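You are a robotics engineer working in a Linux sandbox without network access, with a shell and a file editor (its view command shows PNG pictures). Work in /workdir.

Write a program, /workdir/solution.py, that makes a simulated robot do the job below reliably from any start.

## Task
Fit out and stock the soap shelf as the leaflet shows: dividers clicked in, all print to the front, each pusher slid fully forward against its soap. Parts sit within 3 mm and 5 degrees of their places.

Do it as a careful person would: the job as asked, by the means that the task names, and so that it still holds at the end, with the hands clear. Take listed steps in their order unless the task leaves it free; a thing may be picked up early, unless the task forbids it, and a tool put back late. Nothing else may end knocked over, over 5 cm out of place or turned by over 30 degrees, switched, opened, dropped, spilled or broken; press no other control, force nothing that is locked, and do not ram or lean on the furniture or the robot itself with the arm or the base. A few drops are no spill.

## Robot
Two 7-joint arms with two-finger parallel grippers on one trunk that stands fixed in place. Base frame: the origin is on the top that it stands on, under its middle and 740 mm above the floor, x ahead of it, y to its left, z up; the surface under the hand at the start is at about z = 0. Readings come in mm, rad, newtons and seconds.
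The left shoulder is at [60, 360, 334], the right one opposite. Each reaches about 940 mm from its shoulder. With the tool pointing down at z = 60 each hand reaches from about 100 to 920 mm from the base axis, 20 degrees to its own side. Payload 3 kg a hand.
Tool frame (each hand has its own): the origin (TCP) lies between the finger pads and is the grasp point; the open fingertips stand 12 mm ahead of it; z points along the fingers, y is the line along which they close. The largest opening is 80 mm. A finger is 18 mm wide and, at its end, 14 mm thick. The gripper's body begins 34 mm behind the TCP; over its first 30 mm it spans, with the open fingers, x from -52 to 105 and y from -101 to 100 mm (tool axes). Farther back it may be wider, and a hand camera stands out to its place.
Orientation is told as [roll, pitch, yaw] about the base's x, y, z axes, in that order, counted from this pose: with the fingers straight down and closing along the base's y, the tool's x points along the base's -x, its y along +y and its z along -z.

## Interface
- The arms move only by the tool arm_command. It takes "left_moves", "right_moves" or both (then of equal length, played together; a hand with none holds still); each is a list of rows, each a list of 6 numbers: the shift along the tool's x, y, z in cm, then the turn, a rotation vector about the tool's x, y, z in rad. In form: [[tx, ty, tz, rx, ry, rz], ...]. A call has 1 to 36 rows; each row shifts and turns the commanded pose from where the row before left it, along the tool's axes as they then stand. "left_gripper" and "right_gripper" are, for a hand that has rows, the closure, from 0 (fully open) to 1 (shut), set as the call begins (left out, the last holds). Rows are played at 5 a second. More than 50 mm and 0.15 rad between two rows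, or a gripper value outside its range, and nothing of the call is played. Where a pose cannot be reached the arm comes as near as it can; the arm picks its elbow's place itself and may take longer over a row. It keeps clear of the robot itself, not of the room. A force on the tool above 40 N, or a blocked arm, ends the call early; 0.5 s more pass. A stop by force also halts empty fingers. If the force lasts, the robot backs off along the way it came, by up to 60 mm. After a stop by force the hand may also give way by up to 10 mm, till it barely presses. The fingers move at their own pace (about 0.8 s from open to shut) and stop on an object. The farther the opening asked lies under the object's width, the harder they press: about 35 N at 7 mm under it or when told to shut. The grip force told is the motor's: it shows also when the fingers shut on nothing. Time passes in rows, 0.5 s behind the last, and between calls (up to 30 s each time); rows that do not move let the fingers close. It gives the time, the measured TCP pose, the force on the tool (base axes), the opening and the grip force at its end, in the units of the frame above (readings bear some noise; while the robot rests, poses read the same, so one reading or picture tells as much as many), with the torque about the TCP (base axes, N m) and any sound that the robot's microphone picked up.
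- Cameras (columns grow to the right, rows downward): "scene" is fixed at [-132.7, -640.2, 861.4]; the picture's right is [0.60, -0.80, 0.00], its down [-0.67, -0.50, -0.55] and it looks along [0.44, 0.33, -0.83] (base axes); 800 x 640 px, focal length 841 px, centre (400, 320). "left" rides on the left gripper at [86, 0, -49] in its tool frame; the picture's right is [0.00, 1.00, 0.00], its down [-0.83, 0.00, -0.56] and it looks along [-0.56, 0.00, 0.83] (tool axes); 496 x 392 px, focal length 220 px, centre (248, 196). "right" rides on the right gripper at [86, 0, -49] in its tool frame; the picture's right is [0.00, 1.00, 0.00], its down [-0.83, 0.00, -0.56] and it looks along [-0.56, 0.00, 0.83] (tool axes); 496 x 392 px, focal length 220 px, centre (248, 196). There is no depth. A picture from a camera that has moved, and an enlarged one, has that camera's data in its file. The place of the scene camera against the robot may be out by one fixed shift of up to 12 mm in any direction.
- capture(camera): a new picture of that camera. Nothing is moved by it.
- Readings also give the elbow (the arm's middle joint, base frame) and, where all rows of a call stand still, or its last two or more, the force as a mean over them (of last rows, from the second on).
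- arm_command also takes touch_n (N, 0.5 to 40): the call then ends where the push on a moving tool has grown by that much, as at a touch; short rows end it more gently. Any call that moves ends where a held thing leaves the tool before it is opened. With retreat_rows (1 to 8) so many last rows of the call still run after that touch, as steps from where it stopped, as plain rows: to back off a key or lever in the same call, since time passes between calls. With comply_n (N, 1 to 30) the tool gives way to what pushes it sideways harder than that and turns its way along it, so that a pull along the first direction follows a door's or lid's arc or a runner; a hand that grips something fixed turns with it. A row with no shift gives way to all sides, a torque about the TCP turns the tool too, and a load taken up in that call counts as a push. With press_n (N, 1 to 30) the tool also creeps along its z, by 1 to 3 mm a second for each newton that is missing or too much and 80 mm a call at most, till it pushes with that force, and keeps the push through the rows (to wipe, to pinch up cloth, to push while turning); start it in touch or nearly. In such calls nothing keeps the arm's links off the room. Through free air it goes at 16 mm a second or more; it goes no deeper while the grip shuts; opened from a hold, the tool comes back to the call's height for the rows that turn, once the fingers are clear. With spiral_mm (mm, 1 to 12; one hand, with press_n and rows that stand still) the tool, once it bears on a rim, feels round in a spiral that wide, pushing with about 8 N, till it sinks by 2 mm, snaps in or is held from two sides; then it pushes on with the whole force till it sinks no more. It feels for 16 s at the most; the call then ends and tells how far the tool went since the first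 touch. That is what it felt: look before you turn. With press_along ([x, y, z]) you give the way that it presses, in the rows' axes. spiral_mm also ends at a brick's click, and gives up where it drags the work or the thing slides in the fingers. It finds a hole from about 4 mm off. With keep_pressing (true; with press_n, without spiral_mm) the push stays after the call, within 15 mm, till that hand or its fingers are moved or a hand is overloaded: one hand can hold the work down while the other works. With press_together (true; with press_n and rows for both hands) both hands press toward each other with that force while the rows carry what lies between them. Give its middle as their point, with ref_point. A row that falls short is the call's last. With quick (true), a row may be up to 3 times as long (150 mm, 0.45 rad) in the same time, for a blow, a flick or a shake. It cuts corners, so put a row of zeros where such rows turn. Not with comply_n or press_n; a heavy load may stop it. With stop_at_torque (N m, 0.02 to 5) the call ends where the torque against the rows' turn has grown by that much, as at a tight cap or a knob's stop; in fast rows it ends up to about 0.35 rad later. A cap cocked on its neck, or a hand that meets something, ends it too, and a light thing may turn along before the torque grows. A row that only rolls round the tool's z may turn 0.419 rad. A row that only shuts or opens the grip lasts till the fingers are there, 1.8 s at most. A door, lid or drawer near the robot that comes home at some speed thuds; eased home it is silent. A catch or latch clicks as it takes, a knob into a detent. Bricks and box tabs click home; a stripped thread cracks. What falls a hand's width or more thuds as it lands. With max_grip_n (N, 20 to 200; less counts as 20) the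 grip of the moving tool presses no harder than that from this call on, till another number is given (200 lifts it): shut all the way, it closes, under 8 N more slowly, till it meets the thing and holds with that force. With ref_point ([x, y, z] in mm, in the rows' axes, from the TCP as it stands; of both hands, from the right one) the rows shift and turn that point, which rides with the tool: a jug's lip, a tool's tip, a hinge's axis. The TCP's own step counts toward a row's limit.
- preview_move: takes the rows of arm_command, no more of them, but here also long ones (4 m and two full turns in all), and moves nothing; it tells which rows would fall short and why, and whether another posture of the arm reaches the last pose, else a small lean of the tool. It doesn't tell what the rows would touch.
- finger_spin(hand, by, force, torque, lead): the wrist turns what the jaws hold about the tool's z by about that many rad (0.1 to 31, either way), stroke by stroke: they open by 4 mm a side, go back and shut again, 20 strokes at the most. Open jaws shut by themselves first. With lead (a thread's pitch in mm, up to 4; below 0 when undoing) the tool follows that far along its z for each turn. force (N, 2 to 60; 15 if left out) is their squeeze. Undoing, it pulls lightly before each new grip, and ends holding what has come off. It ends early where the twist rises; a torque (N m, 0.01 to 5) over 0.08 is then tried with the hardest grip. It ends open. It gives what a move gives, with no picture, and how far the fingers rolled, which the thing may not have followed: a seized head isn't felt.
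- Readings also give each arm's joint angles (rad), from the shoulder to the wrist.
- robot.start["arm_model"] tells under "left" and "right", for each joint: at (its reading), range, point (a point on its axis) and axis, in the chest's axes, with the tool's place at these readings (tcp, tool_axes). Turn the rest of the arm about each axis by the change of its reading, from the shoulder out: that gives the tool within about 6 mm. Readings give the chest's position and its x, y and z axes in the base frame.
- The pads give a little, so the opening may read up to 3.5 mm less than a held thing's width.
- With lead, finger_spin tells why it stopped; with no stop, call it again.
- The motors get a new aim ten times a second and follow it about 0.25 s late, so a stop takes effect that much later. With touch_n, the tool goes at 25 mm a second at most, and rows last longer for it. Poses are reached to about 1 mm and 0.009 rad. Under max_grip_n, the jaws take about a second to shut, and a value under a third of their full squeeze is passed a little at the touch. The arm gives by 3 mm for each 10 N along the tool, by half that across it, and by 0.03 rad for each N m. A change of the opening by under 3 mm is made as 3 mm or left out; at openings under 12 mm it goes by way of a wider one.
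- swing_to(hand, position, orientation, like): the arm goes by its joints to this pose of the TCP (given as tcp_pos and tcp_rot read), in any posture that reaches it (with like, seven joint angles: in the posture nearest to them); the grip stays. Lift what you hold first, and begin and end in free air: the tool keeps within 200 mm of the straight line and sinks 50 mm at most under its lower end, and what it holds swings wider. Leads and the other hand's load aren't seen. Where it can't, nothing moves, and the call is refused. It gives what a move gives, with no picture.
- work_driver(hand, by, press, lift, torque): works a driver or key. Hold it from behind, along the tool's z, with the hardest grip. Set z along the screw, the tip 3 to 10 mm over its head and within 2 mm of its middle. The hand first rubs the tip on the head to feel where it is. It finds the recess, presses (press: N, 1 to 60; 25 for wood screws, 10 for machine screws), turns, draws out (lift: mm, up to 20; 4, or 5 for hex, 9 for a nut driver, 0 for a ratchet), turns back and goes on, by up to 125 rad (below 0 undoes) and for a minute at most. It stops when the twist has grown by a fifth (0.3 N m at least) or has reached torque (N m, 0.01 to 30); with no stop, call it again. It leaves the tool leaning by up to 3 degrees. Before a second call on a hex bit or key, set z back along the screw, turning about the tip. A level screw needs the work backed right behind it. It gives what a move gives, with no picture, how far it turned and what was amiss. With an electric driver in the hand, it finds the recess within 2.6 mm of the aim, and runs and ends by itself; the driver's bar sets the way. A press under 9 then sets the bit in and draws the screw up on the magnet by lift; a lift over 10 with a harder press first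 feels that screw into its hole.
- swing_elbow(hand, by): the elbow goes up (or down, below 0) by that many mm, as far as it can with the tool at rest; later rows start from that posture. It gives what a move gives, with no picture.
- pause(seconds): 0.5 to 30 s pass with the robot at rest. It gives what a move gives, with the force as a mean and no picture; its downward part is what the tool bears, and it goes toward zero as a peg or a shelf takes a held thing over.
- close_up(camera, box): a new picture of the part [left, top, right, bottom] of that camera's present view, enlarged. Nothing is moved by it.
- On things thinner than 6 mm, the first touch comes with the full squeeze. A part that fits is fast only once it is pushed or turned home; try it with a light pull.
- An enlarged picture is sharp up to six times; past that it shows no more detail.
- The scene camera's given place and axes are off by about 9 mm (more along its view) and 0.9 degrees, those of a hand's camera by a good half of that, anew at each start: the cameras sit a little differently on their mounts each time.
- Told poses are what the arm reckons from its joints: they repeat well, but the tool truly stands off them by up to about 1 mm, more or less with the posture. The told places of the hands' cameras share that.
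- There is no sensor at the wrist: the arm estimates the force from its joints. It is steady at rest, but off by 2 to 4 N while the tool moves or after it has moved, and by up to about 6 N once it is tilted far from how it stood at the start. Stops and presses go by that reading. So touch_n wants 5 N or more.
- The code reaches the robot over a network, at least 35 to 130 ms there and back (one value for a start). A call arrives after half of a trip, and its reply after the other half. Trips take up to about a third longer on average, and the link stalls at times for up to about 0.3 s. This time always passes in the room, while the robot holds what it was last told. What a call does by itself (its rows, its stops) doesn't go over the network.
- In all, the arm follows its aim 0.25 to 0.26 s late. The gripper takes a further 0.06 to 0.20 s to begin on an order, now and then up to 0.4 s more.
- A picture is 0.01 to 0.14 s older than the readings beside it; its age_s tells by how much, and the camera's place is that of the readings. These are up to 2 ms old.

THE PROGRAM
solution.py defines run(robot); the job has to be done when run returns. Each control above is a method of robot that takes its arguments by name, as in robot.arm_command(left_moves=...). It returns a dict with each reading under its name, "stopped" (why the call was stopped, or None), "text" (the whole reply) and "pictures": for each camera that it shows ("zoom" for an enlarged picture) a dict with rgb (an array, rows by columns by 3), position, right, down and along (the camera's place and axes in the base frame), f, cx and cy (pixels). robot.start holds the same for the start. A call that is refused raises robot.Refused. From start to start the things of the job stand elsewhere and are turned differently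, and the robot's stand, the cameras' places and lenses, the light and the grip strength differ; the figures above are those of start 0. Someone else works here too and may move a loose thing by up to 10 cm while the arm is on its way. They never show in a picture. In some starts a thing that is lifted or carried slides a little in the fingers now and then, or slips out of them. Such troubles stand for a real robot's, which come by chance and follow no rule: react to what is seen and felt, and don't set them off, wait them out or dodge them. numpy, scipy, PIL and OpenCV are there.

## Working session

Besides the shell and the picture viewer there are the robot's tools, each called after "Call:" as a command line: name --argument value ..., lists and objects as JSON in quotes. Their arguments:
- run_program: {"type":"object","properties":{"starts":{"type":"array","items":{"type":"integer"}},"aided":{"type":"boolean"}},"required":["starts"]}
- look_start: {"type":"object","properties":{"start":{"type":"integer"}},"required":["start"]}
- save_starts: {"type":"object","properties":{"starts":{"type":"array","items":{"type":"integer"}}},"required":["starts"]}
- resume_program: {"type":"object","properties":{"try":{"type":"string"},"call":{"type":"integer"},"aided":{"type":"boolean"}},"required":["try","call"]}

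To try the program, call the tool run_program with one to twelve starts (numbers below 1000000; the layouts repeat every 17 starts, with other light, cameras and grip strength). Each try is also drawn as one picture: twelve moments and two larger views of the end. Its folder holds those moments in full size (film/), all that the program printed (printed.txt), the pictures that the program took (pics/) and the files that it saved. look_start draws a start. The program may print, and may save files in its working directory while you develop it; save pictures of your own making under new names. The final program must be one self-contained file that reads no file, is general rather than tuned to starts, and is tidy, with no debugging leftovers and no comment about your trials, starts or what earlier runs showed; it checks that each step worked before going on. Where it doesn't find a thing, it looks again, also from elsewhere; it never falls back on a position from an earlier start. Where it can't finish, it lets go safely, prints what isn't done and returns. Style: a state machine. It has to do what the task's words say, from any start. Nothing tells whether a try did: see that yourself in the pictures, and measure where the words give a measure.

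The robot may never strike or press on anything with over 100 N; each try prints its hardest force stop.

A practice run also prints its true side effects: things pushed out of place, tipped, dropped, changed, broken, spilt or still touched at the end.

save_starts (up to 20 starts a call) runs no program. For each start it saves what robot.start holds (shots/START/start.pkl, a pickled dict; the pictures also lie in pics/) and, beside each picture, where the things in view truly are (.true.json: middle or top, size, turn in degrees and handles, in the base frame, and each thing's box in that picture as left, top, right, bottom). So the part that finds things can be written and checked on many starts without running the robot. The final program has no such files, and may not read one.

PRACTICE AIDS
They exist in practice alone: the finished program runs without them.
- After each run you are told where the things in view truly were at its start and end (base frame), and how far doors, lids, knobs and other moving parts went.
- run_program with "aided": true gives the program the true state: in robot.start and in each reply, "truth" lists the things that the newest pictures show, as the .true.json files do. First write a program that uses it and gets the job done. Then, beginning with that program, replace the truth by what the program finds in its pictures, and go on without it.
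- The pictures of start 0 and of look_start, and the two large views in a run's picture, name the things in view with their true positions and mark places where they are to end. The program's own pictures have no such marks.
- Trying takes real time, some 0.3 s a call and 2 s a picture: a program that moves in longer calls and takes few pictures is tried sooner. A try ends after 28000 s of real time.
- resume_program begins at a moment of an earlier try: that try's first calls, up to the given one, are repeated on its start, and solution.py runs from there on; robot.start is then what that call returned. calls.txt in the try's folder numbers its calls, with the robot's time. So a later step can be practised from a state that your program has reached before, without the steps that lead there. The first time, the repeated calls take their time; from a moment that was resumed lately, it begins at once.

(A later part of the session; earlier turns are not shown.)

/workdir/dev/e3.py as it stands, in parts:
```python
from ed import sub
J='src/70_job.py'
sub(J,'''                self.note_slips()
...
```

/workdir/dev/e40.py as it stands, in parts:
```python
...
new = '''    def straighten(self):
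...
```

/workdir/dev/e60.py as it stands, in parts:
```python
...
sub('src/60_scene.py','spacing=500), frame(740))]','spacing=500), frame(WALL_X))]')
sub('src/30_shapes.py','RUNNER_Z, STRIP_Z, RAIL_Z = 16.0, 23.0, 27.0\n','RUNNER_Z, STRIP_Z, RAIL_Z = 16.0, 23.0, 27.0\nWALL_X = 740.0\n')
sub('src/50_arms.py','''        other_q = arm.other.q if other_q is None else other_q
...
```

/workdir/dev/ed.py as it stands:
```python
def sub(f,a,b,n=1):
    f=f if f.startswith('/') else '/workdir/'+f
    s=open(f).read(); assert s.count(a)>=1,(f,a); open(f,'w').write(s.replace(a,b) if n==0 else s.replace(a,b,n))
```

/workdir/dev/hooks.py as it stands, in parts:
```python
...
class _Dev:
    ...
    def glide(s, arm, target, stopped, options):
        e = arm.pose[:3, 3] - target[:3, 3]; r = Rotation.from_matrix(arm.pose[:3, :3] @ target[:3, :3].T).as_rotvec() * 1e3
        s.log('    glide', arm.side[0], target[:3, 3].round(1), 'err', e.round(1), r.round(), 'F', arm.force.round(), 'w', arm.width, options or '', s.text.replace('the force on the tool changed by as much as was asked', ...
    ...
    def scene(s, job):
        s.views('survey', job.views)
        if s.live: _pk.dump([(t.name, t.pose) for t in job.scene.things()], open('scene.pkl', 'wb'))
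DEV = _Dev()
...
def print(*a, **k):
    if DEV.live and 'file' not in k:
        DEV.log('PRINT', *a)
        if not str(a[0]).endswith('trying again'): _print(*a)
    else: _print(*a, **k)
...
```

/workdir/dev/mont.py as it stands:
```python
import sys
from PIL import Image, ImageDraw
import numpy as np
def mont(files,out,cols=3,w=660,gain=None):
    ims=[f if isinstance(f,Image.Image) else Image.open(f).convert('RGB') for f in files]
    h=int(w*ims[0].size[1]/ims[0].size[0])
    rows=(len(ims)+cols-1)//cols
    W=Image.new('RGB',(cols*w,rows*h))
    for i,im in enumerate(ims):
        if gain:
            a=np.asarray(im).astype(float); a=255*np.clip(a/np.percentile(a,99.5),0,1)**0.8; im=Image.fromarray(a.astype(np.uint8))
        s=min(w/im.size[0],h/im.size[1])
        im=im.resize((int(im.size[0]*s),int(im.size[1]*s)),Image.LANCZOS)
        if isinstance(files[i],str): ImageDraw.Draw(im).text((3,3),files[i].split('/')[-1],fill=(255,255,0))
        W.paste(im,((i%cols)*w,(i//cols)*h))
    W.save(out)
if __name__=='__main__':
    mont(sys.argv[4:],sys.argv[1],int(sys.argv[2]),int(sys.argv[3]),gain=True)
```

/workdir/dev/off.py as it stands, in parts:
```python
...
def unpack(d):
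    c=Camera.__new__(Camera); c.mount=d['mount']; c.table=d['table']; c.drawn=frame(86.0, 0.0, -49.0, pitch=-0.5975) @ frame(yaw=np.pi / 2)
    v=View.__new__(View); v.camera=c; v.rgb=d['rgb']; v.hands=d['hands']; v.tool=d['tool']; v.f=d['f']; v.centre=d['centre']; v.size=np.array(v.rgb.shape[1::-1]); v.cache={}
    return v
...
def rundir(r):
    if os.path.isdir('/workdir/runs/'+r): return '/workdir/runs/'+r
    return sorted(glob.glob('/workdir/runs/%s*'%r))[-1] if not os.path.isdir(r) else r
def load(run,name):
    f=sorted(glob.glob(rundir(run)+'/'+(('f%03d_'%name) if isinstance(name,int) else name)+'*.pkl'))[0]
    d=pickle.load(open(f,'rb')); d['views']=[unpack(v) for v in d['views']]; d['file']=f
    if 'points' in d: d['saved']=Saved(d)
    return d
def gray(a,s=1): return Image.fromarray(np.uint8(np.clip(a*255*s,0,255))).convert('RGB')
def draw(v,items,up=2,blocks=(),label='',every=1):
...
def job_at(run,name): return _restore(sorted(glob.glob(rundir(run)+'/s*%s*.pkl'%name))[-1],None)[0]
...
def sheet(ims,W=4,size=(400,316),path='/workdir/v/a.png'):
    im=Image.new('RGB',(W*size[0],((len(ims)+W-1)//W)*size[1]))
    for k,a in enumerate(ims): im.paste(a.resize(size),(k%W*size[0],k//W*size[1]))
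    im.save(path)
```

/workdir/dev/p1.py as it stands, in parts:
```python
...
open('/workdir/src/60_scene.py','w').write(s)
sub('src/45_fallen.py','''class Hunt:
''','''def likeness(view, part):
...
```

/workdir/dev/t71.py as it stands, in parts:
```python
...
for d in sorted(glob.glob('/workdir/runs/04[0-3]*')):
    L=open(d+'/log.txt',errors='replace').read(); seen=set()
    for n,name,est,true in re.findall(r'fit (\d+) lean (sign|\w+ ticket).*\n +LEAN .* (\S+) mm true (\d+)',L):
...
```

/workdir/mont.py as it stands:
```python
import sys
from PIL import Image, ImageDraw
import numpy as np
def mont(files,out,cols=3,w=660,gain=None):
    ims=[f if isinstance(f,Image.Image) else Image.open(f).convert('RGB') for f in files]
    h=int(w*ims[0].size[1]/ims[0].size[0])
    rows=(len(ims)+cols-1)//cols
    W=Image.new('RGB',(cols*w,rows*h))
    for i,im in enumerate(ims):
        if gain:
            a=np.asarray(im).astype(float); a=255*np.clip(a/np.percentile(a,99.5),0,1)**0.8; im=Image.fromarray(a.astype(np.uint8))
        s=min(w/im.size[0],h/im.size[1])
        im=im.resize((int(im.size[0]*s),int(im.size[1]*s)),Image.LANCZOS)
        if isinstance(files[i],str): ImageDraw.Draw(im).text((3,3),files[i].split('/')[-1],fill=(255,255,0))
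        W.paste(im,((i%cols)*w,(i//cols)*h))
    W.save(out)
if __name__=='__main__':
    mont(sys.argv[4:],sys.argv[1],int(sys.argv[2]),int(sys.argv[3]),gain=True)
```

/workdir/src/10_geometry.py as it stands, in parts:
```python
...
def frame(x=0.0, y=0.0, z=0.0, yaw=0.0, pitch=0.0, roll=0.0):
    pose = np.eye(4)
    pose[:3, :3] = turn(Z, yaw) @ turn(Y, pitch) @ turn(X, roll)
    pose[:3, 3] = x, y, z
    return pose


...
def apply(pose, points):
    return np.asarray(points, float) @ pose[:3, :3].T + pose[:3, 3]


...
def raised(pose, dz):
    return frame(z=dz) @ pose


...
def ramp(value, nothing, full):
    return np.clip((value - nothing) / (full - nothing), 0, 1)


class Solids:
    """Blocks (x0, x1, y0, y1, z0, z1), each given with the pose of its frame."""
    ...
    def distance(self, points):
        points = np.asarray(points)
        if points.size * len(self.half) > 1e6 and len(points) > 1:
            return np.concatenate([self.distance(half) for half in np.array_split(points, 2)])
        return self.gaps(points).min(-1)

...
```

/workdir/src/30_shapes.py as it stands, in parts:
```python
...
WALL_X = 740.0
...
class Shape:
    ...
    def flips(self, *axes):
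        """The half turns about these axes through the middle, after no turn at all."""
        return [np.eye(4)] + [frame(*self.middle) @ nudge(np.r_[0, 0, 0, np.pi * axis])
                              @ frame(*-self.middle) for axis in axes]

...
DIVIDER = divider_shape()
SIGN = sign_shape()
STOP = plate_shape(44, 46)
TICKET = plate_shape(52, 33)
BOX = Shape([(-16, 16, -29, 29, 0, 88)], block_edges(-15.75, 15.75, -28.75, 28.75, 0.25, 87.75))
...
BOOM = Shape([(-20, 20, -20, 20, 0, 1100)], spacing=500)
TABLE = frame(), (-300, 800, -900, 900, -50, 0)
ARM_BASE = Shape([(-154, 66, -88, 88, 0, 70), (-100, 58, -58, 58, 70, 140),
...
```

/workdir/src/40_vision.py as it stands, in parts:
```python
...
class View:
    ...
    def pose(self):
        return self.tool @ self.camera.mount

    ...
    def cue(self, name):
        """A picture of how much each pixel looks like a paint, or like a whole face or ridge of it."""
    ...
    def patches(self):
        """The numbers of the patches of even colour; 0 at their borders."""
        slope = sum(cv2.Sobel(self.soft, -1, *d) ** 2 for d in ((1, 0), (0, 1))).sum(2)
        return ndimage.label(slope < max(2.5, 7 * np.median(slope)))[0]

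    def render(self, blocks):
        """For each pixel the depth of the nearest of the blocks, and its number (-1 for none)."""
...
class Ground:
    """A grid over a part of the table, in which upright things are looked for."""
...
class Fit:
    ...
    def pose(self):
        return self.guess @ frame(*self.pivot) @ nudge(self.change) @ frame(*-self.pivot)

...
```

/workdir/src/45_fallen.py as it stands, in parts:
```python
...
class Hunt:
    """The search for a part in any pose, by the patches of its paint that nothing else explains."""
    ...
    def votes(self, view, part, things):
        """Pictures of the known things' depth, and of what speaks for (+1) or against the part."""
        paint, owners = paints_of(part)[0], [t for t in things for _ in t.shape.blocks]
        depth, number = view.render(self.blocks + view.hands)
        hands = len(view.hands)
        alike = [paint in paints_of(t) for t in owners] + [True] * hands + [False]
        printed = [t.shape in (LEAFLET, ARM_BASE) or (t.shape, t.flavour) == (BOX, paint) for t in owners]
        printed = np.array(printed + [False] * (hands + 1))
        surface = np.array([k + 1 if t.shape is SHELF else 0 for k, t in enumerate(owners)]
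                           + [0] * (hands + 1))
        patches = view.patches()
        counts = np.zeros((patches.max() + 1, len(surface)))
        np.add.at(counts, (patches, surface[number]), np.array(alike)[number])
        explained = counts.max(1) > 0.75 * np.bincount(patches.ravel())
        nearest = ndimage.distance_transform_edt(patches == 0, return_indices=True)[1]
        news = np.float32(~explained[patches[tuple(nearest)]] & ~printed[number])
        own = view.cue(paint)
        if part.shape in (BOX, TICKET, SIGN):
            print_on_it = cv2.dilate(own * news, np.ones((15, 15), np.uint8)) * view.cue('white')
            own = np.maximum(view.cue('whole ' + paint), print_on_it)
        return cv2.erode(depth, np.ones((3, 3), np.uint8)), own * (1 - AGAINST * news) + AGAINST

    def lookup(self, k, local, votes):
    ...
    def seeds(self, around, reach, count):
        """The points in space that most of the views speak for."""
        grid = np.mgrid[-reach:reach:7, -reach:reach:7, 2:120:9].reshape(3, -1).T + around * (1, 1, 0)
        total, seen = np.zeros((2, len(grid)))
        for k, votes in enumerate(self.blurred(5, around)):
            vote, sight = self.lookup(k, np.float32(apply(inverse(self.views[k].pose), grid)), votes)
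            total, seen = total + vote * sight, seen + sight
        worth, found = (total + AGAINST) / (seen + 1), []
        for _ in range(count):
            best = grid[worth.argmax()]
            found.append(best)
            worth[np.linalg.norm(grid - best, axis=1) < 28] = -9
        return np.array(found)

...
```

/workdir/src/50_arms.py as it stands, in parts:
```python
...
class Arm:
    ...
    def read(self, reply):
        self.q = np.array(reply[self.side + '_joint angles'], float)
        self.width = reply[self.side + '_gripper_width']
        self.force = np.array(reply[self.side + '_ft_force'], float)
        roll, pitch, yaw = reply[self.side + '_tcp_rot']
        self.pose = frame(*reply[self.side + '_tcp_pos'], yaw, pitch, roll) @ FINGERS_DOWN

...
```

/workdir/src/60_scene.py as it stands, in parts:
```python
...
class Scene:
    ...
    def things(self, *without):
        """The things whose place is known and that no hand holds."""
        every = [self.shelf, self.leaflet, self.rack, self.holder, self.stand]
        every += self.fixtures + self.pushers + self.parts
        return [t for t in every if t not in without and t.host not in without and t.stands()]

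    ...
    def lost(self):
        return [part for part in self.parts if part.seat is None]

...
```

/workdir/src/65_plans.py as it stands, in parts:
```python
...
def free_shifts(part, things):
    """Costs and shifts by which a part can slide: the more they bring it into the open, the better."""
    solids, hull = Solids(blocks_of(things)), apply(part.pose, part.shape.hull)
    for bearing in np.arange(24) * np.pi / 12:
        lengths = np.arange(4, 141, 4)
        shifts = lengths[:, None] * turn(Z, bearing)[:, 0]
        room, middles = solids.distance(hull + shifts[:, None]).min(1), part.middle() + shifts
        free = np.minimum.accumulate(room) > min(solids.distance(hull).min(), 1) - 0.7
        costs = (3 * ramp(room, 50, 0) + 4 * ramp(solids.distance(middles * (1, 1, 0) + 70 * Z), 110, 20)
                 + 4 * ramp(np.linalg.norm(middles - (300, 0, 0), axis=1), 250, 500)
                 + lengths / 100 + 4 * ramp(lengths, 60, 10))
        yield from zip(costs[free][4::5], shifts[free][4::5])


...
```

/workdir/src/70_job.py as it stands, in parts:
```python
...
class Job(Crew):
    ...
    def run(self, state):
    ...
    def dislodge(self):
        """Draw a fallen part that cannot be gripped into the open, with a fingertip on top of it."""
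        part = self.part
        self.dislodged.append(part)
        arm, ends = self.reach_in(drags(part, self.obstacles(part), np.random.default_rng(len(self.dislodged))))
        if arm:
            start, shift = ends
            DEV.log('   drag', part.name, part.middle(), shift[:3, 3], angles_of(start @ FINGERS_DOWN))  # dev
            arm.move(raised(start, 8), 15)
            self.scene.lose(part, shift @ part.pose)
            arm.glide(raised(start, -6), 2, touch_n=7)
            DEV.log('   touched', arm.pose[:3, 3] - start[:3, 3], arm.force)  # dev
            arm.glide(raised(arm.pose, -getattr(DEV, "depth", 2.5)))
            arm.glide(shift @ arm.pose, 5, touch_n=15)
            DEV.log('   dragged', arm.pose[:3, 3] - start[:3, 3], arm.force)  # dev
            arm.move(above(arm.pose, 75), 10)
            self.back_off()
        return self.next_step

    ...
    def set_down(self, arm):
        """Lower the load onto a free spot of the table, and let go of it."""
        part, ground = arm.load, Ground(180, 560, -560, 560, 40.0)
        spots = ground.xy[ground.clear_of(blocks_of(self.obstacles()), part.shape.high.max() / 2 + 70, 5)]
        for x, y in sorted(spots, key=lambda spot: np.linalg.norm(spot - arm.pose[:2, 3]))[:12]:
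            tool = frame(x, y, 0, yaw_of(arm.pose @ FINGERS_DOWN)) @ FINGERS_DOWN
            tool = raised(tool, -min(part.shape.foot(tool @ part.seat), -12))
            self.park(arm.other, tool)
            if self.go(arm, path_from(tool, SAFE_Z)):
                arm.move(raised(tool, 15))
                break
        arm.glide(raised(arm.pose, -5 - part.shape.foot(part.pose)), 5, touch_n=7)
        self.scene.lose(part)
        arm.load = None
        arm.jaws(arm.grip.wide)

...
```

View /workdir/v/a.png

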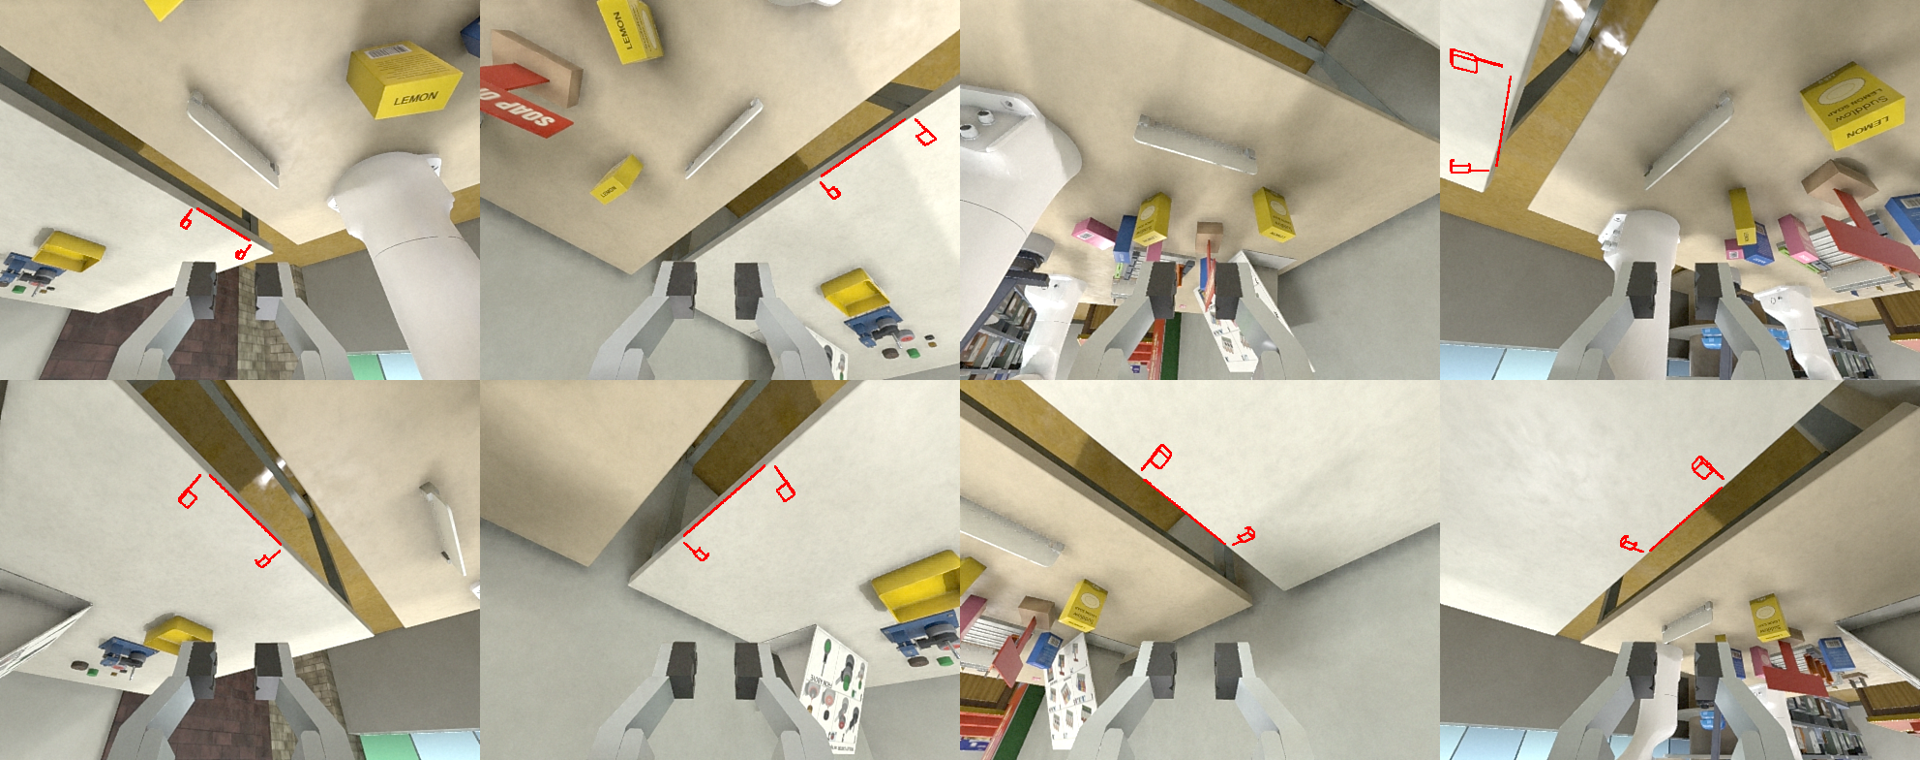

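```bash
cd /workdir/dev && grep -n "def cue" -B2 -A48 ../src/40_vision.py && python3 - <<'EOF'
from off import *
job=job_at('047_start1','0543_hold')
part=job.part; part.host=None; part.seat=None
d=load('047_start1','f078')
h=Hunt(d['views'],part,job.scene.things(part))
ims=[]
for v,m in zip(d['views'],h.maps): ims.append(gray(v.cue('white')))
for v,m in zip(d['views'],h.maps): ims.append(gray((m[1]+1.2)/2.2))
sheet(ims,4,(480,380))
print(d['views'][0].camera.table)
EOF
```

```text
106-        return np.uint8(cv2.dilate(hidden, np.ones((9, 9))) == 0)
107-
108:    def cue(self, name):
109-        """A picture of how much each pixel looks like a paint, or like a whole face or ridge of it."""
110-        if name == 'ridge':
111-            light = np.float32(self.tint[..., 2])
112-            peak = cv2.morphologyEx(light, cv2.MORPH_TOPHAT, np.ones((7, 7)))
113-            return ramp(peak, 0.05, 0.2) * self.cue('white') * ramp(light, -0.1, 0.1)
114-        if name.startswith('whole '):
115-            paint = self.cue(name[6:])
116-            closed = cv2.morphologyEx(paint, cv2.MORPH_CLOSE, np.ones((5, 5)))
117-            return np.maximum(closed, np.float32(ndimage.binary_fill_holes(closed > 0.4)))
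118-        if name == 'flavour':
119-            return np.maximum.reduce([self.cue(paint) for paint in FLAVOURS])
120-        return np.float32(PAINTS[name](*np.moveaxis(np.float32(self.tint), -1, 0)))
121-
122-    def patches(self):
123-        """The numbers of the patches of even colour; 0 at their borders."""
124-        slope = sum(cv2.Sobel(self.soft, -1, *d) ** 2 for d in ((1, 0), (0, 1))).sum(2)
125-        return ndimage.label(slope < max(2.5, 7 * np.median(slope)))[0]
126-
127-    def render(self, blocks):
128-        """For each pixel the depth of the nearest of the blocks, and its number (-1 for none)."""
129-        depth, number = np.full(self.size[::-1], 1e4, np.float32), np.full(self.size[::-1], -1)
130-        for k, (pose, block) in enumerate(blocks):
131-            seat = inverse(self.pose) @ pose
132-            corners = apply(seat, list(itertools.product(*np.reshape(block, (3, 2)))))
133-            pixels = corners[:, :2] / np.maximum(corners[:, 2:], 1) * self.f + self.centre
134-            (u0, v0), (u1, v1) = np.clip([pixels.min(0), pixels.max(0) + 2], 0, self.size).astype(int)
135-            if corners[:, 2].max() > 1 and u0 < u1 and v0 < v1:
136-                u, v = ((np.arange(a, b, dtype=np.float32) - np.float32(c)) / np.float32(self.f)
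137-                        for a, b, c in zip((u0, v0), (u1, v1), self.centre))
138-                enter, leave = 0, depth[v0:v1, u0:u1]
139-                for axis, eye, limits in zip(np.float32(seat[:3, :3].T), inverse(seat)[:3, 3],
140-                                             np.reshape(block, (3, 2))):
141-                    ray = axis[0] * u + axis[1] * v[:, None] + axis[2]
142-                    ray[ray == 0] = 1e-6
143-                    a, b = (np.float32(limit - eye) / ray for limit in limits)
144-                    enter, leave = np.maximum(enter, np.minimum(a, b)), np.minimum(leave, np.maximum(a, b))
145-                hit = enter < leave
146-                depth[v0:v1, u0:u1][hit], number[v0:v1, u0:u1][hit] = enter[hit], k
147-        return depth, number
148-
149-    def edges_near(self, tolerance):
150-        """The pictures of the edges, widened by so many pixels."""
151-        size = 2 * int(tolerance) + 1
152-        return np.array([cv2.blur(cv2.dilate(layer, np.ones((size, size), np.uint8)), (size, size))
153-                         for layer in self.edges])
154-
155-    def learn_table(self):
156-        """Take the table's colour from a wide view of it."""
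[ 0.09 -0.2   4.57]
```

View /workdir/v/a.png

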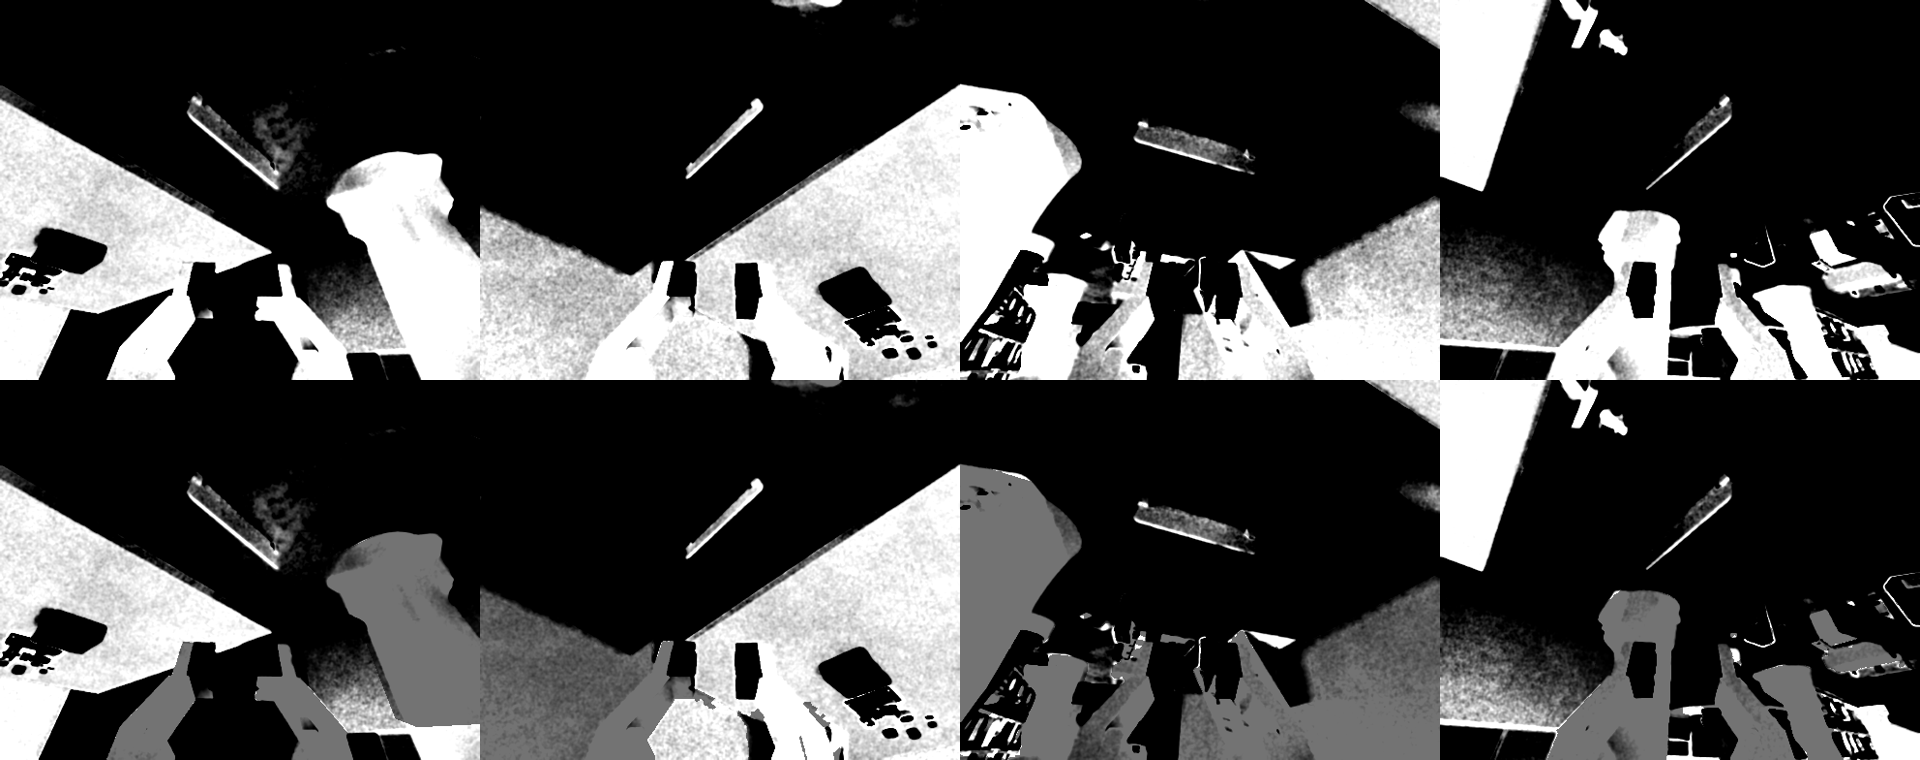

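```bash
cd /workdir/dev && grep -n "^PAINTS" -A16 ../src/40_vision.py; cat t36.py | head -50; ls ../runs/*/f*_hunt.pkl | wc -l; python3 - <<'EOF'
from off import *
d=load('047_start1','f078')
# table corners from picked pixels (480x380 thumbnails)
def ground(v,u,w):
    px=np.array([u*v.size[0]/480,w*v.size[1]/380]); ray=v.pose[:3,:3]@np.r_[(px-v.centre)/v.f,1]
    return (v.pose[:3,3]-ray*v.pose[2,3]/ray[2]).round()
V=d['views']
print(ground(V[0],297,244),ground(V[0],0,45),ground(V[1],632-480,274),ground(V[1],945-480,45),ground(V[3],1529-1440,208),ground(V[2],1200-960,2))
EOF
```

```text
6:PAINTS = {   # from log(red / green), log(blue / green) and log brightness against the table
7-    'green': lambda u, v, l: ramp(u, -0.08, -0.16) * ramp(u, -0.5, -0.4) * ramp(v, -0.3, -0.45),
8-    'lemon': lambda u, v, l: (ramp(v, -0.5, -0.8) * ramp(u, -0.03, 0.04)
9-                              * ramp(u + 0.085 * v, 0.15, 0.09)),
10-    'rose': lambda u, v, l: ramp(u, 0.15, 0.3) * ramp(v, -0.15, -0.05),
11-    'ocean': lambda u, v, l: ramp(v - u, 0.42, 0.58),
12-    'orange': lambda u, v, l: ramp(u, 0.42, 0.55) * ramp(v, -0.42, -0.52),
13-    'red': lambda u, v, l: ramp(u, 0.4, 0.6) * ramp(v, -0.55, -0.45) * ramp(v, -0.08, -0.17),
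14-    'white': lambda u, v, l: ramp(np.hypot(u + 0.02, v - 0.03), 0.2, 0.13) * ramp(l, -0.6, -0.4),
15-    'pale': lambda u, v, l: ramp(np.hypot(u, v + 0.03), 0.3, 0.2) * ramp(l, -1.0, -0.8),
16-    'slate': lambda u, v, l: (ramp(l, -0.15, -0.35) * ramp(v - u - 0.2 * l, -0.1, 0.0)
17-                              * ramp(v - u, 0.6, 0.45)),
18-    'dark': lambda u, v, l: ramp(l, -0.4, -0.7) * ramp(v - u, -0.3, -0.15) * ramp(v - u, 0.6, 0.45),
19-}
20-
21-
22-def log_colours(rgb):
from off import *
run=sys.argv[1]; job=job_at(run,sys.argv[2]+'_search')
part=job.scene.lost()[0]; at=apply(part.last_seen[0],part.shape.middle); print(part.name,at); ims=[]
for name in sys.argv[3:]:
    vs=load(run,'v_round'+name)['views']; t=time.time()
    h=Hunt(vs,part,job.scene.things(part)); print(h.seeds(at,230,4).round().tolist())
    pose=h.run(at,230,part.last_seen); print(name,len(vs),None if pose is None else apply(pose,part.shape.middle),time.time()-t)
    ims+=[draw(v,[(part.shape,pose)] if pose is not None else [],1,h.blocks) for v in vs]+[gray((m[1]+1.2)/2.2) for m in h.maps]
mont(ims,'/workdir/v/a.png',4,450)
305
[-62. 599.   0.] [566. 598.   0.] [774. 598.   0.] [-30. 608.   0.] [-59. 598.   0.] [246. 621.   0.]
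```

```bash
cd /workdir/dev && cat t24.py | head -40; ls ../runs/04[0-3]*/v_round*.pkl ../runs/03[5-9]*/v_round*.pkl 2>/dev/null | wc -l; grep -a -c "found divider" ../runs/0[34]*/log.txt | grep -v ":0" | tr '\n' ' ' | sed 's#../runs/##g; s#/log.txt##g'
```

```text
from off import *
SH={'divider':DIVIDER,'front_stop':STOP,'sign':SIGN,'ticket':TICKET,'soap':BOX,'shelf':SHELF,'rack':RACK,'holder':HOLDER,'stand':STAND,'leaflet':LEAFLET,'pusher':PUSHER,'post':POST,'boom':BOOM,'base':ARM_BASE,'stop':STOP}
def mk(name,pose,blocks=None):
    name=name.replace('_',' '); sh=SH.get(name.split()[-1]) or Shape(blocks,spacing=500)
    return Thing(name,sh,pose,None,name.split()[0] if name.split()[0] in FLAVOURS else None)
extra=[]; ims=[]; only=sys.argv[2:]
store=rundir(sys.argv[1])+'/found.pkl'; F=pickle.load(open(store,'rb')) if os.path.exists(store) else {}
for f in sorted(glob.glob(rundir(sys.argv[1])+'/v_[0-9]*.pkl')):
    key=os.path.basename(f)[2:4]; name=os.path.basename(f)[5:-4]
    if only and key not in only:
        if key in F: extra.append(mk(name,F[key]))
        continue
    vs=[unpack(v) for v in pickle.load(open(f,'rb'))['views']]; k=pickle.load(open(f.replace('v_','k_'),'rb'))
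    things=[mk(n,p,b) for n,fl,p,b in k['things']]+extra; part=mk(name,None)
    t0=time.time(); h=Hunt(vs,part,things); t1=time.time(); pose=h.run(k['at'],200,[])
    if pose is None: print(key,'NONE'); pose=frame(*k['at'])
    fit=Fit(vs,part.shape,pose,(.1,.1,.1,0,0,0),h.blocks); s=0
    c=apply(fit.pose,part.shape.middle); tr=min([t for t in k['truth'] if t['name'].split()[0] in name.split('_')+['offer'] and (('ticket' in t['name'])==('ticket' in name))],key=lambda t:np.linalg.norm(c-t['centre']))
    print(key,name,'%.1fs %.1fs'%(t1-t0,time.time()-t1),'score %.2f sup %.2f'%(s,fit.support),'err',c-tr['centre'],'tilt %.0f'%np.degrees(np.arccos(fit.pose[2,2])),tr['tilt'],flush=True)
    F[key]=fit.pose; extra.append(mk(name,fit.pose))
    for i in (range(len(vs)) if len(only)==1 else [0]): ims+=[draw(vs[i],[(part.shape,fit.pose)],1,h.blocks,key),gray((h.maps[i][1]+1.2)/2.2)]
pickle.dump(F,open(store,'wb')); mont(ims,'/workdir/v/a.png',4 if len(ims)<13 else 6,400 if len(ims)<13 else 300)
224
030_start16:2 038_start5:2 040_start36:4 042_start64:2 042_start67:4 042_start69:2 042_start72:2 
```

```bash
cd /workdir/dev && cat > t83.py <<'EOF'
from off import *
import re
part_no=int(sys.argv[1]); only=sys.argv[2:] ; out=[]
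k=0
for d in sorted(glob.glob('/workdir/runs/03[5-9]*')+glob.glob('/workdir/runs/04*')):
    if not os.path.exists(d+'/log.txt'): continue
    log=open(d+'/log.txt',errors='ignore').read()
    for m in re.finditer(r'== search  call (\d+).*?(?=\n== |\Z)',log,re.S):
        n=int(m.group(1)); f=re.findall(r'found ([a-z ]+) \(array\(\[([^\]]*)\]',m.group(0))
        rounds=[r for r in sorted(glob.glob(d+'/v_round*.pkl')) if int(r[-8:-4])>n]
        if not rounds or not glob.glob(d+'/s%04d_search.pkl'%n): continue
        k+=1
        if k%2!=part_no: continue
        try: job=job_at(d,'%04d_search'%n)
        except Exception as e: continue
        part=job.scene.lost()[0]
        if only and not any(o in part.name for o in only): continue
        f=[x for x in f if x[0]==part.name]
        want=np.array([float(x) for x in f[-1][1].split(',')]) if f else None
        vs=[unpack(v) for v in pickle.load(open(rounds[0],'rb'))['views']]
        if not vs: continue
        at=apply(part.last_seen[0],part.shape.middle)
        pose=Hunt(vs,part,job.scene.things(part)).run(at,230,part.last_seen)
        res='none' if pose is None else 'n/a' if want is None else '%.0f'%min(np.linalg.norm((pose@fl)[:3,3]-want) for fl in part.shape.flips(X,Y,Z))
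        print(os.path.basename(d),n,part.name.replace(' ','_'),res,flush=True)
EOF
export OMP_NUM_THREADS=1 OPENBLAS_NUM_THREADS=1; (timeout 560 python3 t83.py 0 > /tmp/h0a.txt 2>&1 &  timeout 560 python3 t83.py 1 > /tmp/h0b.txt 2>&1; wait); cat /tmp/h0a.txt /tmp/h0b.txt | sort > /tmp/h0.txt; wc -l /tmp/h0.txt; awk '$4=="none"||$4=="n/a"||$4>8' /tmp/h0.txt
```

```text
246 /tmp/h0.txt
   fit 004 hunt sup 0.81 n 1176 d [-0.52 -0.33  2.13] [ 20.7   9.4 -11.4]
   fit 004 hunt sup 0.82 n 1322 d [ 1.31 -0.44  1.39] [10.1 28.9  8.8]
   fit 005 hunt sup 0.91 n 1221 d [-0.39  0.04  0.6 ] [26.4  1.8  0.6]
   fit 016 hunt sup 0.92 n 1270 d [ 0.93  0.14 -1.49] [ 11.1 -25.5   3.6]
   fit 019 hunt sup 0.93 n 1418 d [-0.98 -2.28 -0.69] [-12.6  -2.6   6.2]
   fit 025 hunt sup 0.92 n 1514 d [-0.67  0.16 -0.72] [17.2 -2.2  4.3]
   fit 026 hunt sup 0.93 n 1388 d [-0.83 -0.74 -2.9 ] [-68.9 -46.9 -12.5]
   fit 028 hunt sup 0.89 n 1258 d [ 0.2  -0.46 -0.47] [15.3 -6.2 -0.8]
   fit 031 hunt sup 0.97 n 842 d [ 1.35 -0.21 -0.48] [-14.8 -31.3 -86.8]
   fit 033 hunt sup 0.85 n 787 d [ 0.49  0.46 -0.32] [ 34.4   4.1 -60.4]
   fit 038 hunt sup 1.00 n 1081 d [ 0.15 -0.41 -0.37] [ -5.2 -66.6  29.8]
   fit 041 hunt sup 0.98 n 955 d [-0.28  0.6  -1.2 ] [ 12.2 -30.3  22.5]
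   fit 048 hunt sup 0.58 n 404 d [3.11 4.08 3.94] [  25.8 -100.2  110. ]
   fit 048 hunt sup 0.87 n 836 d [ 0.62  1.68 -0.03] [-13.    3.1   9.5]
   fit 051 hunt sup 1.00 n 1136 d [ 0.   -0.49 -0.33] [ -6.3 -13.4 -30.6]
   fit 052 hunt sup 0.94 n 1116 d [ 0.47 -0.22 -0.58] [-14.   -2.8 -22.2]
   fit 070 hunt sup 0.98 n 918 d [-0.06 -0.43  4.79] [ -5.  27. -11.]
   fit 072 hunt sup 0.92 n 986 d [-1.87 -0.41 -0.74] [  12.3   22.3 -181.8]
   fit 074 hunt sup 0.98 n 916 d [ 0.12  0.13 -1.47] [ -1.1  14.4 -59.7]
   fit 081 hunt sup 0.94 n 1032 d [-1.8   0.15 -0.42] [ 13.3  -2.  -44. ]
   fit 081 hunt sup 0.98 n 1032 d [ 0.22  0.84 -1.79] [ -3.2 -17.4  21.1]
   fit 086 hunt sup 0.85 n 863 d [-0.69  0.14  1.02] [-10.   -1.4 -15.2]
   fit 089 hunt sup 0.92 n 962 d [ 1.48  1.91 -4.66] [ 25.5   4.7 -28.8]
   fit 093 hunt sup 0.90 n 930 d [-1.15  0.14 -0.51] [-8.7 11.1 13.5]
   fit 093 hunt sup 0.99 n 918 d [-0.78 -0.24 -1.88] [ 3.1 22.7 45.8]
   fit 095 hunt sup 0.95 n 974 d [-1.7  -0.02 -1.8 ] [-2.3 -9.8 -0.2]
   fit 100 hunt sup 0.94 n 1013 d [ 0.43 -0.54  0.53] [22.1 39.4 97.6]
   fit 101 hunt sup 0.98 n 1032 d [ 1.94  0.08 -0.85] [ 35.5  19.  -12.3]
   fit 104 hunt sup 1.00 n 1066 d [-1.11  0.76 -0.11] [-12.7  49.9   4.4]
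   fit 111 hunt sup 0.97 n 946 d [-0.16 -1.79  1.13] [-36.5   2.5  13.9]
   fit 114 hunt sup 0.80 n 550 d [ 6.46  0.96 -0.79] [-31.5  28.  -18. ]
   fit 116 hunt sup 0.97 n 816 d [-2.43 -0.22  4.56] [  8.   -4.9 -76.5]
   fit 121 hunt sup 0.94 n 499 d [ 1.06 -0.07  2.82] [ 35.2  49.1 -29.1]
   fit 130 hunt sup 1.00 n 654 d [ 2.42  0.24 -1.66] [-10.6  76.4  15.8]
   fit 133 hunt sup 0.75 n 809 d [ 0.46  1.43 -5.91] [ 25.9 -25.3  49. ]
   fit 133 hunt sup 0.97 n 897 d [-0.59 -0.81  0.36] [ -1.1  56.7 -65.9]
   fit 144 hunt sup 0.98 n 760 d [ 0.33 -2.65  0.33] [ 31.7  28.1 -44.1]
   fit 150 hunt sup 0.81 n 657 d [1.79 0.58 0.09] [ 4.5 36.1 24.4]
   fit 151 hunt sup 0.92 n 983 d [-0.67  0.54 -1.01] [21.9  1.8 -1.8]
   fit 160 hunt sup 0.98 n 879 d [ 2.95 -0.64  1.93] [ -58.5 -102.9  -62.3]
   fit 166 hunt sup 0.84 n 828 d [-1.1  -0.66  1.18] [-61.1 -90.  -81. ]
   fit 166 hunt sup 0.84 n 828 d [-1.1  -0.66  1.18] [-61.1 -90.  -81. ]
   fit 166 hunt sup 0.84 n 828 d [-1.1  -0.66  1.18] [-61.1 -90.  -81. ]
   fit 166 hunt sup 0.84 n 828 d [-1.1  -0.66  1.18] [-61.1 -90.  -81. ]
   fit 166 hunt sup 0.84 n 828 d [-1.1  -0.66  1.18] [-61.1 -90.  -81. ]
   fit 166 hunt sup 0.86 n 1081 d [-0.88 -0.66 -1.23] [ 43.7 -25.6 109.3]
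   fit 167 hunt sup 0.93 n 558 d [ 0.06 -0.98  2.3 ] [-58.7  29.5  32.9]
   fit 172 hunt sup 0.81 n 553 d [1.98 0.91 0.28] [ 41.8  67.2 -64.3]
   fit 176 hunt sup 0.72 n 2094 d [-0.02 -3.33  2.8 ] [-1.5 -3.7 -4.2]
   fit 177 hunt sup 0.89 n 1096 d [ 0.49  0.02 -1.32] [-140.7    9.1  -33.1]
   fit 188 hunt sup 0.89 n 1076 d [-1.86 -1.88 -0.31] [85.2 52.  -4.9]
   fit 188 hunt sup 0.96 n 431 d [1.   0.28 0.21] [-43.3 -27.8 -19.3]
   fit 194 hunt sup 0.59 n 618 d [ 1.19 -2.31 -4.68] [-86.  100.3  -5.9]
   fit 199 hunt sup 0.89 n 1061 d [-0.5   0.04 -0.99] [105.6 -76.4 -17.3]
   fit 200 hunt sup 0.91 n 829 d [-1.3   0.23 -0.03] [15.3 -4.3 41.2]
   fit 210 hunt sup 0.90 n 1071 d [-1.48 -0.52  2.08] [-21.5 116.2  26.6]
   fit 211 hunt sup 0.74 n 2114 d [-8.8   4.89  1.93] [ -0.2 -70.3   7.8]
   fit 211 hunt sup 0.87 n 941 d [ 2.53 -0.66 -0.9 ] [  7.8 -40.  -20.7]
   fit 216 hunt sup 0.90 n 932 d [-0.17  0.58 -1.1 ] [ -8.8 -15.9 -76.8]
   fit 221 hunt sup 0.90 n 1091 d [-0.7   0.03  0.11] [136.6  70.  -23.1]
   fit 221 hunt sup 1.00 n 989 d [-0.43 -1.21 -0.02] [  9.4  86.  135.5]
   fit 228 hunt sup 0.96 n 1032 d [-1.63  0.43  0.23] [ -9.6 -24.5  45.5]
   fit 232 hunt sup 0.90 n 1076 d [ 0.1  -0.76 -0.2 ] [ 12.6 -14.  -10.3]
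   fit 236 hunt sup 0.99 n 989 d [-0.76  1.06 -0.5 ] [ 13.  -22.3  43.5]
   fit 243 hunt sup 0.91 n 1066 d [-0.66  0.71  1.5 ] [ 50.4  53.8 -96.9]
   fit 254 hunt sup 0.90 n 1096 d [-3.07  1.41  0.21] [ 18.6 -16.9  -9.3]
   fit 265 hunt sup 0.91 n 1111 d [-0.13  0.45 -1.21] [ 53.9 -46.   20.9]
   fit 276 hunt sup 0.88 n 1091 d [ 2.37 -1.1   0.87] [ 15.8 -40.2 -20.3]
   fit 287 hunt sup 0.95 n 1086 d [-0.62  0.4   1.73] [100.6  55.6 -76.6]
   fit 298 hunt sup 0.92 n 1086 d [ 2.42  1.36 -1.26] [-15.4  -4.6  13.8]
   fit 309 hunt sup 0.90 n 1111 d [ 1.47 -0.26  1.92] [ -70.7 -107.8  -53.9]
   fit 320 hunt sup 0.90 n 1071 d [-1.77 -0.49 -1.19] [ 83.1 -23.3  56.4]
   fit 331 hunt sup 0.90 n 1086 d [-0.23 -0.57  0.02] [ 17.1  -2.2 -11.8]
   fit 342 hunt sup 0.88 n 1051 d [ 0.77 -0.38  0.92] [-121.4  -48.9   -9.1]
   fit 353 hunt sup 0.92 n 1091 d [-0.71  0.73  1.92] [ 74.1  48.7 -27.9]
   fit 364 hunt sup 0.91 n 1071 d [ 1.89 -1.43  0.52] [-44.1  43.3 -20.8]
   fit 375 hunt sup 0.95 n 1076 d [-0.01 -0.59  0.15] [18.1 -2.  -8.9]
   fit 386 hunt sup 0.89 n 1091 d [-1.59  0.2   1.46] [134.  -27.2 -86.1]
   fit 397 hunt sup 0.91 n 1071 d [1.01 0.01 1.99] [-57.5 -66.8 -35.3]
   fit 408 hunt sup 0.87 n 1101 d [ 3.22 -0.12  1.36] [-36.1  82.9  25. ]
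   fit 418 hunt sup 0.93 n 1071 d [ 1.17 -0.59  1.66] [-51.4 -85.6 -62.2]
   fit 427 hunt sup 0.86 n 1096 d [-0.12 -0.62  0.02] [ 12.  -20.9 -13.2]
040_start47 924 front_stop 132
042_start67 324 divider none
042_start70 1205 sign none
043_start102 662 rose_ticket none
043_start106 1039 lemon_ticket n/a
043_start106 1042 lemon_ticket n/a
043_start106 1045 lemon_ticket n/a
043_start106 1048 lemon_ticket n/a
```

```bash
cd /workdir/dev && grep -a "^0" /tmp/h0.txt > /tmp/h0r.txt; python3 - <<'EOF'
from ed import sub
sub('src/30_shapes.py','TABLE = frame(), (-300, 800, -900, 900, -50, 0)','TABLE = frame(), (-60, WALL_X, -600, 600, -50, 0)')
sub('src/45_fallen.py','''        news = np.float32(~explained[patches[tuple(nearest)]] & ~printed[number])
        own = view.cue(paint)
        if part.shape in (BOX, TICKET, SIGN):
''','''        news = np.float32(~explained[patches[tuple(nearest)]] & ~printed[number]
                          & (view.render([TABLE])[1] == 0))
        own = view.cue(paint)
        if part.shape is DIVIDER:      # its sides take on the table's tone when it stands
            own = np.sqrt(own)
        elif part.shape is not STOP:
''')
sub('src/45_fallen.py','''.reshape(3, -1).T + around * (1, 1, 0)
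''','''.reshape(3, -1).T + around * (1, 1, 0)
        grid = grid[Solids([TABLE]).distance(grid * (1, 1, 0)) < 10]
''')
sub('src/70_job.py','Ground(180, 560, -560, 560, 40.0)','Ground(180, 560, -480, 481, 40.0)')
sub('src/70_job.py','''arm.glide(raised(arm.pose, -getattr(DEV, "depth", 2.5)))''','''arm.glide(raised(arm.pose, -3))''')
sub('src/65_plans.py','''                 + 4 * ramp(np.linalg.norm(middles - (300, 0, 0), axis=1), 250, 500)
''','''                 + np.maximum(np.linalg.norm(middles - (300, 0, 0), axis=1) - 250, 0) / 25
''')
EOF
grep -n "TABLE" ../src/*.py | cut -c1-140; export OMP_NUM_THREADS=1 OPENBLAS_NUM_THREADS=1; (timeout 560 python3 t83.py 0 > /tmp/h0a.txt 2>&1 &  timeout 560 python3 t83.py 1 > /tmp/h0b.txt 2>&1; wait); cat /tmp/h0a.txt /tmp/h0b.txt | grep -a "^0" | sort > /tmp/h1r.txt; wc -l /tmp/h0r.txt /tmp/h1r.txt; awk '$4=="none"||$4=="n/a"||$4+0>8' /tmp/h1r.txt; echo; grep divider /tmp/h1r.txt; tail -3 /tmp/h0a.txt | cut -c1-200
```

```text
../src/30_shapes.py:157:TABLE = frame(), (-60, WALL_X, -600, 600, -50, 0)
../src/40_vision.py:5:TABLE_TINT = np.array([0.08, -0.2, 0.0], np.float32)
../src/40_vision.py:97:        return np.float16(log_colours(self.rgb) - self.camera.table + TABLE_TINT)
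../src/45_fallen.py:46:                          & (view.render([TABLE])[1] == 0))
../src/45_fallen.py:72:        grid = grid[Solids([TABLE]).distance(grid * (1, 1, 0)) < 10]
../src/45_fallen.py:129:        solids = Solids([TABLE] + list(itertools.compress(self.blocks, near)))
../src/70_job.py:5:WHOLE_TABLE = (0, 720, -720, 720, 3.0)
../src/70_job.py:53:        if not all(thing.stands() or self.scene.find(thing, self.views, Ground(*WHOLE_TABLE))
../src/70_job.py:78:        scene, ground = self.scene, Ground(*WHOLE_TABLE)
  82 /tmp/h0r.txt
  82 /tmp/h1r.txt
 164 total
040_start47 924 front_stop 132
042_start67 324 divider n/a
042_start70 1205 sign none
043_start102 662 rose_ticket none
043_start106 1039 lemon_ticket n/a
043_start106 1042 lemon_ticket n/a
043_start106 1045 lemon_ticket n/a
043_start106 1048 lemon_ticket n/a

038_start5 186 divider 1
040_start36 149 divider 1
040_start36 220 divider 1
042_start64 101 divider 2
042_start67 158 divider 0
042_start67 218 divider 0
042_start67 324 divider n/a
042_start69 188 divider 1
042_start72 127 divider 2
   hunt [(0.9, 0.99), (0.9, 0.99), (0.9, 0.99), (0.9, 0.99), (0.9, 0.99), (0.87, 0.78), (0.9, 0.99), (0.89, 0.99), (-0.49, 0.36), (0.9, 0.99)]
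   fit 236 hunt sup 0.99 n 989 d [-0.76  1.06 -0.5 ] [ 13.  -22.3  43.5]
046_start69 1326 lemon_soap 1
```

```bash
cd /workdir/dev && cat > t84.py <<'EOF'
from off import *
DEV.quiet=True
ims=[]
for r,n in (('042_start67',324),('042_start70',1205),('043_start102',662)):
    d=rundir(r); job=job_at(d,'%04d_search'%n); part=job.scene.lost()[0]
    rounds=[x for x in sorted(glob.glob(d+'/v_round*.pkl')) if int(x[-8:-4])>n]
    vs=[unpack(v) for v in pickle.load(open(rounds[0],'rb'))['views']]
    at=apply(part.last_seen[0],part.shape.middle)
    h=Hunt(vs,part,job.scene.things(part)); pose=h.run(at,230,part.last_seen)
    print(r,part.name,at.round(),None if pose is None else apply(pose,part.shape.middle).round(), h.seeds(at,230,4).round().tolist())
    ims+=[draw(v,[(part.shape,pose)] if pose is not None else [],1,h.blocks) for v in vs]+[Image.new('RGB',(9,9))]*(4-len(vs))
job=job_at('047_start1','0543_hold'); part=job.part; part.host=None; part.seat=None
d=load('047_start1','f078'); h=Hunt(d['views'],part,job.scene.things(part)); pose=h.run(np.array([300,480,26.]),230,[]); print(None if pose is None else pose[:3,3])
sheet(ims,4,(480,380))
EOF
python3 t84.py 2>&1 | cut -c1-250
```

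```text
042_start67 divider [434.  -3. 279.] [343.  62.  14.] [[358.0, 61.0, 38.0], [330.0, 61.0, 38.0], [365.0, 68.0, 74.0], [309.0, 47.0, 11.0]]
042_start70 sign [513. -83. 274.] None [[465.0, -110.0, 20.0], [472.0, -117.0, 47.0], [486.0, -117.0, 2.0], [500.0, -117.0, 56.0]]
043_start102 rose ticket [640. -91. 333.] None [[585.0, -237.0, 38.0], [417.0, -62.0, 119.0], [627.0, -223.0, 110.0], [585.0, -97.0, 47.0]]
None
```

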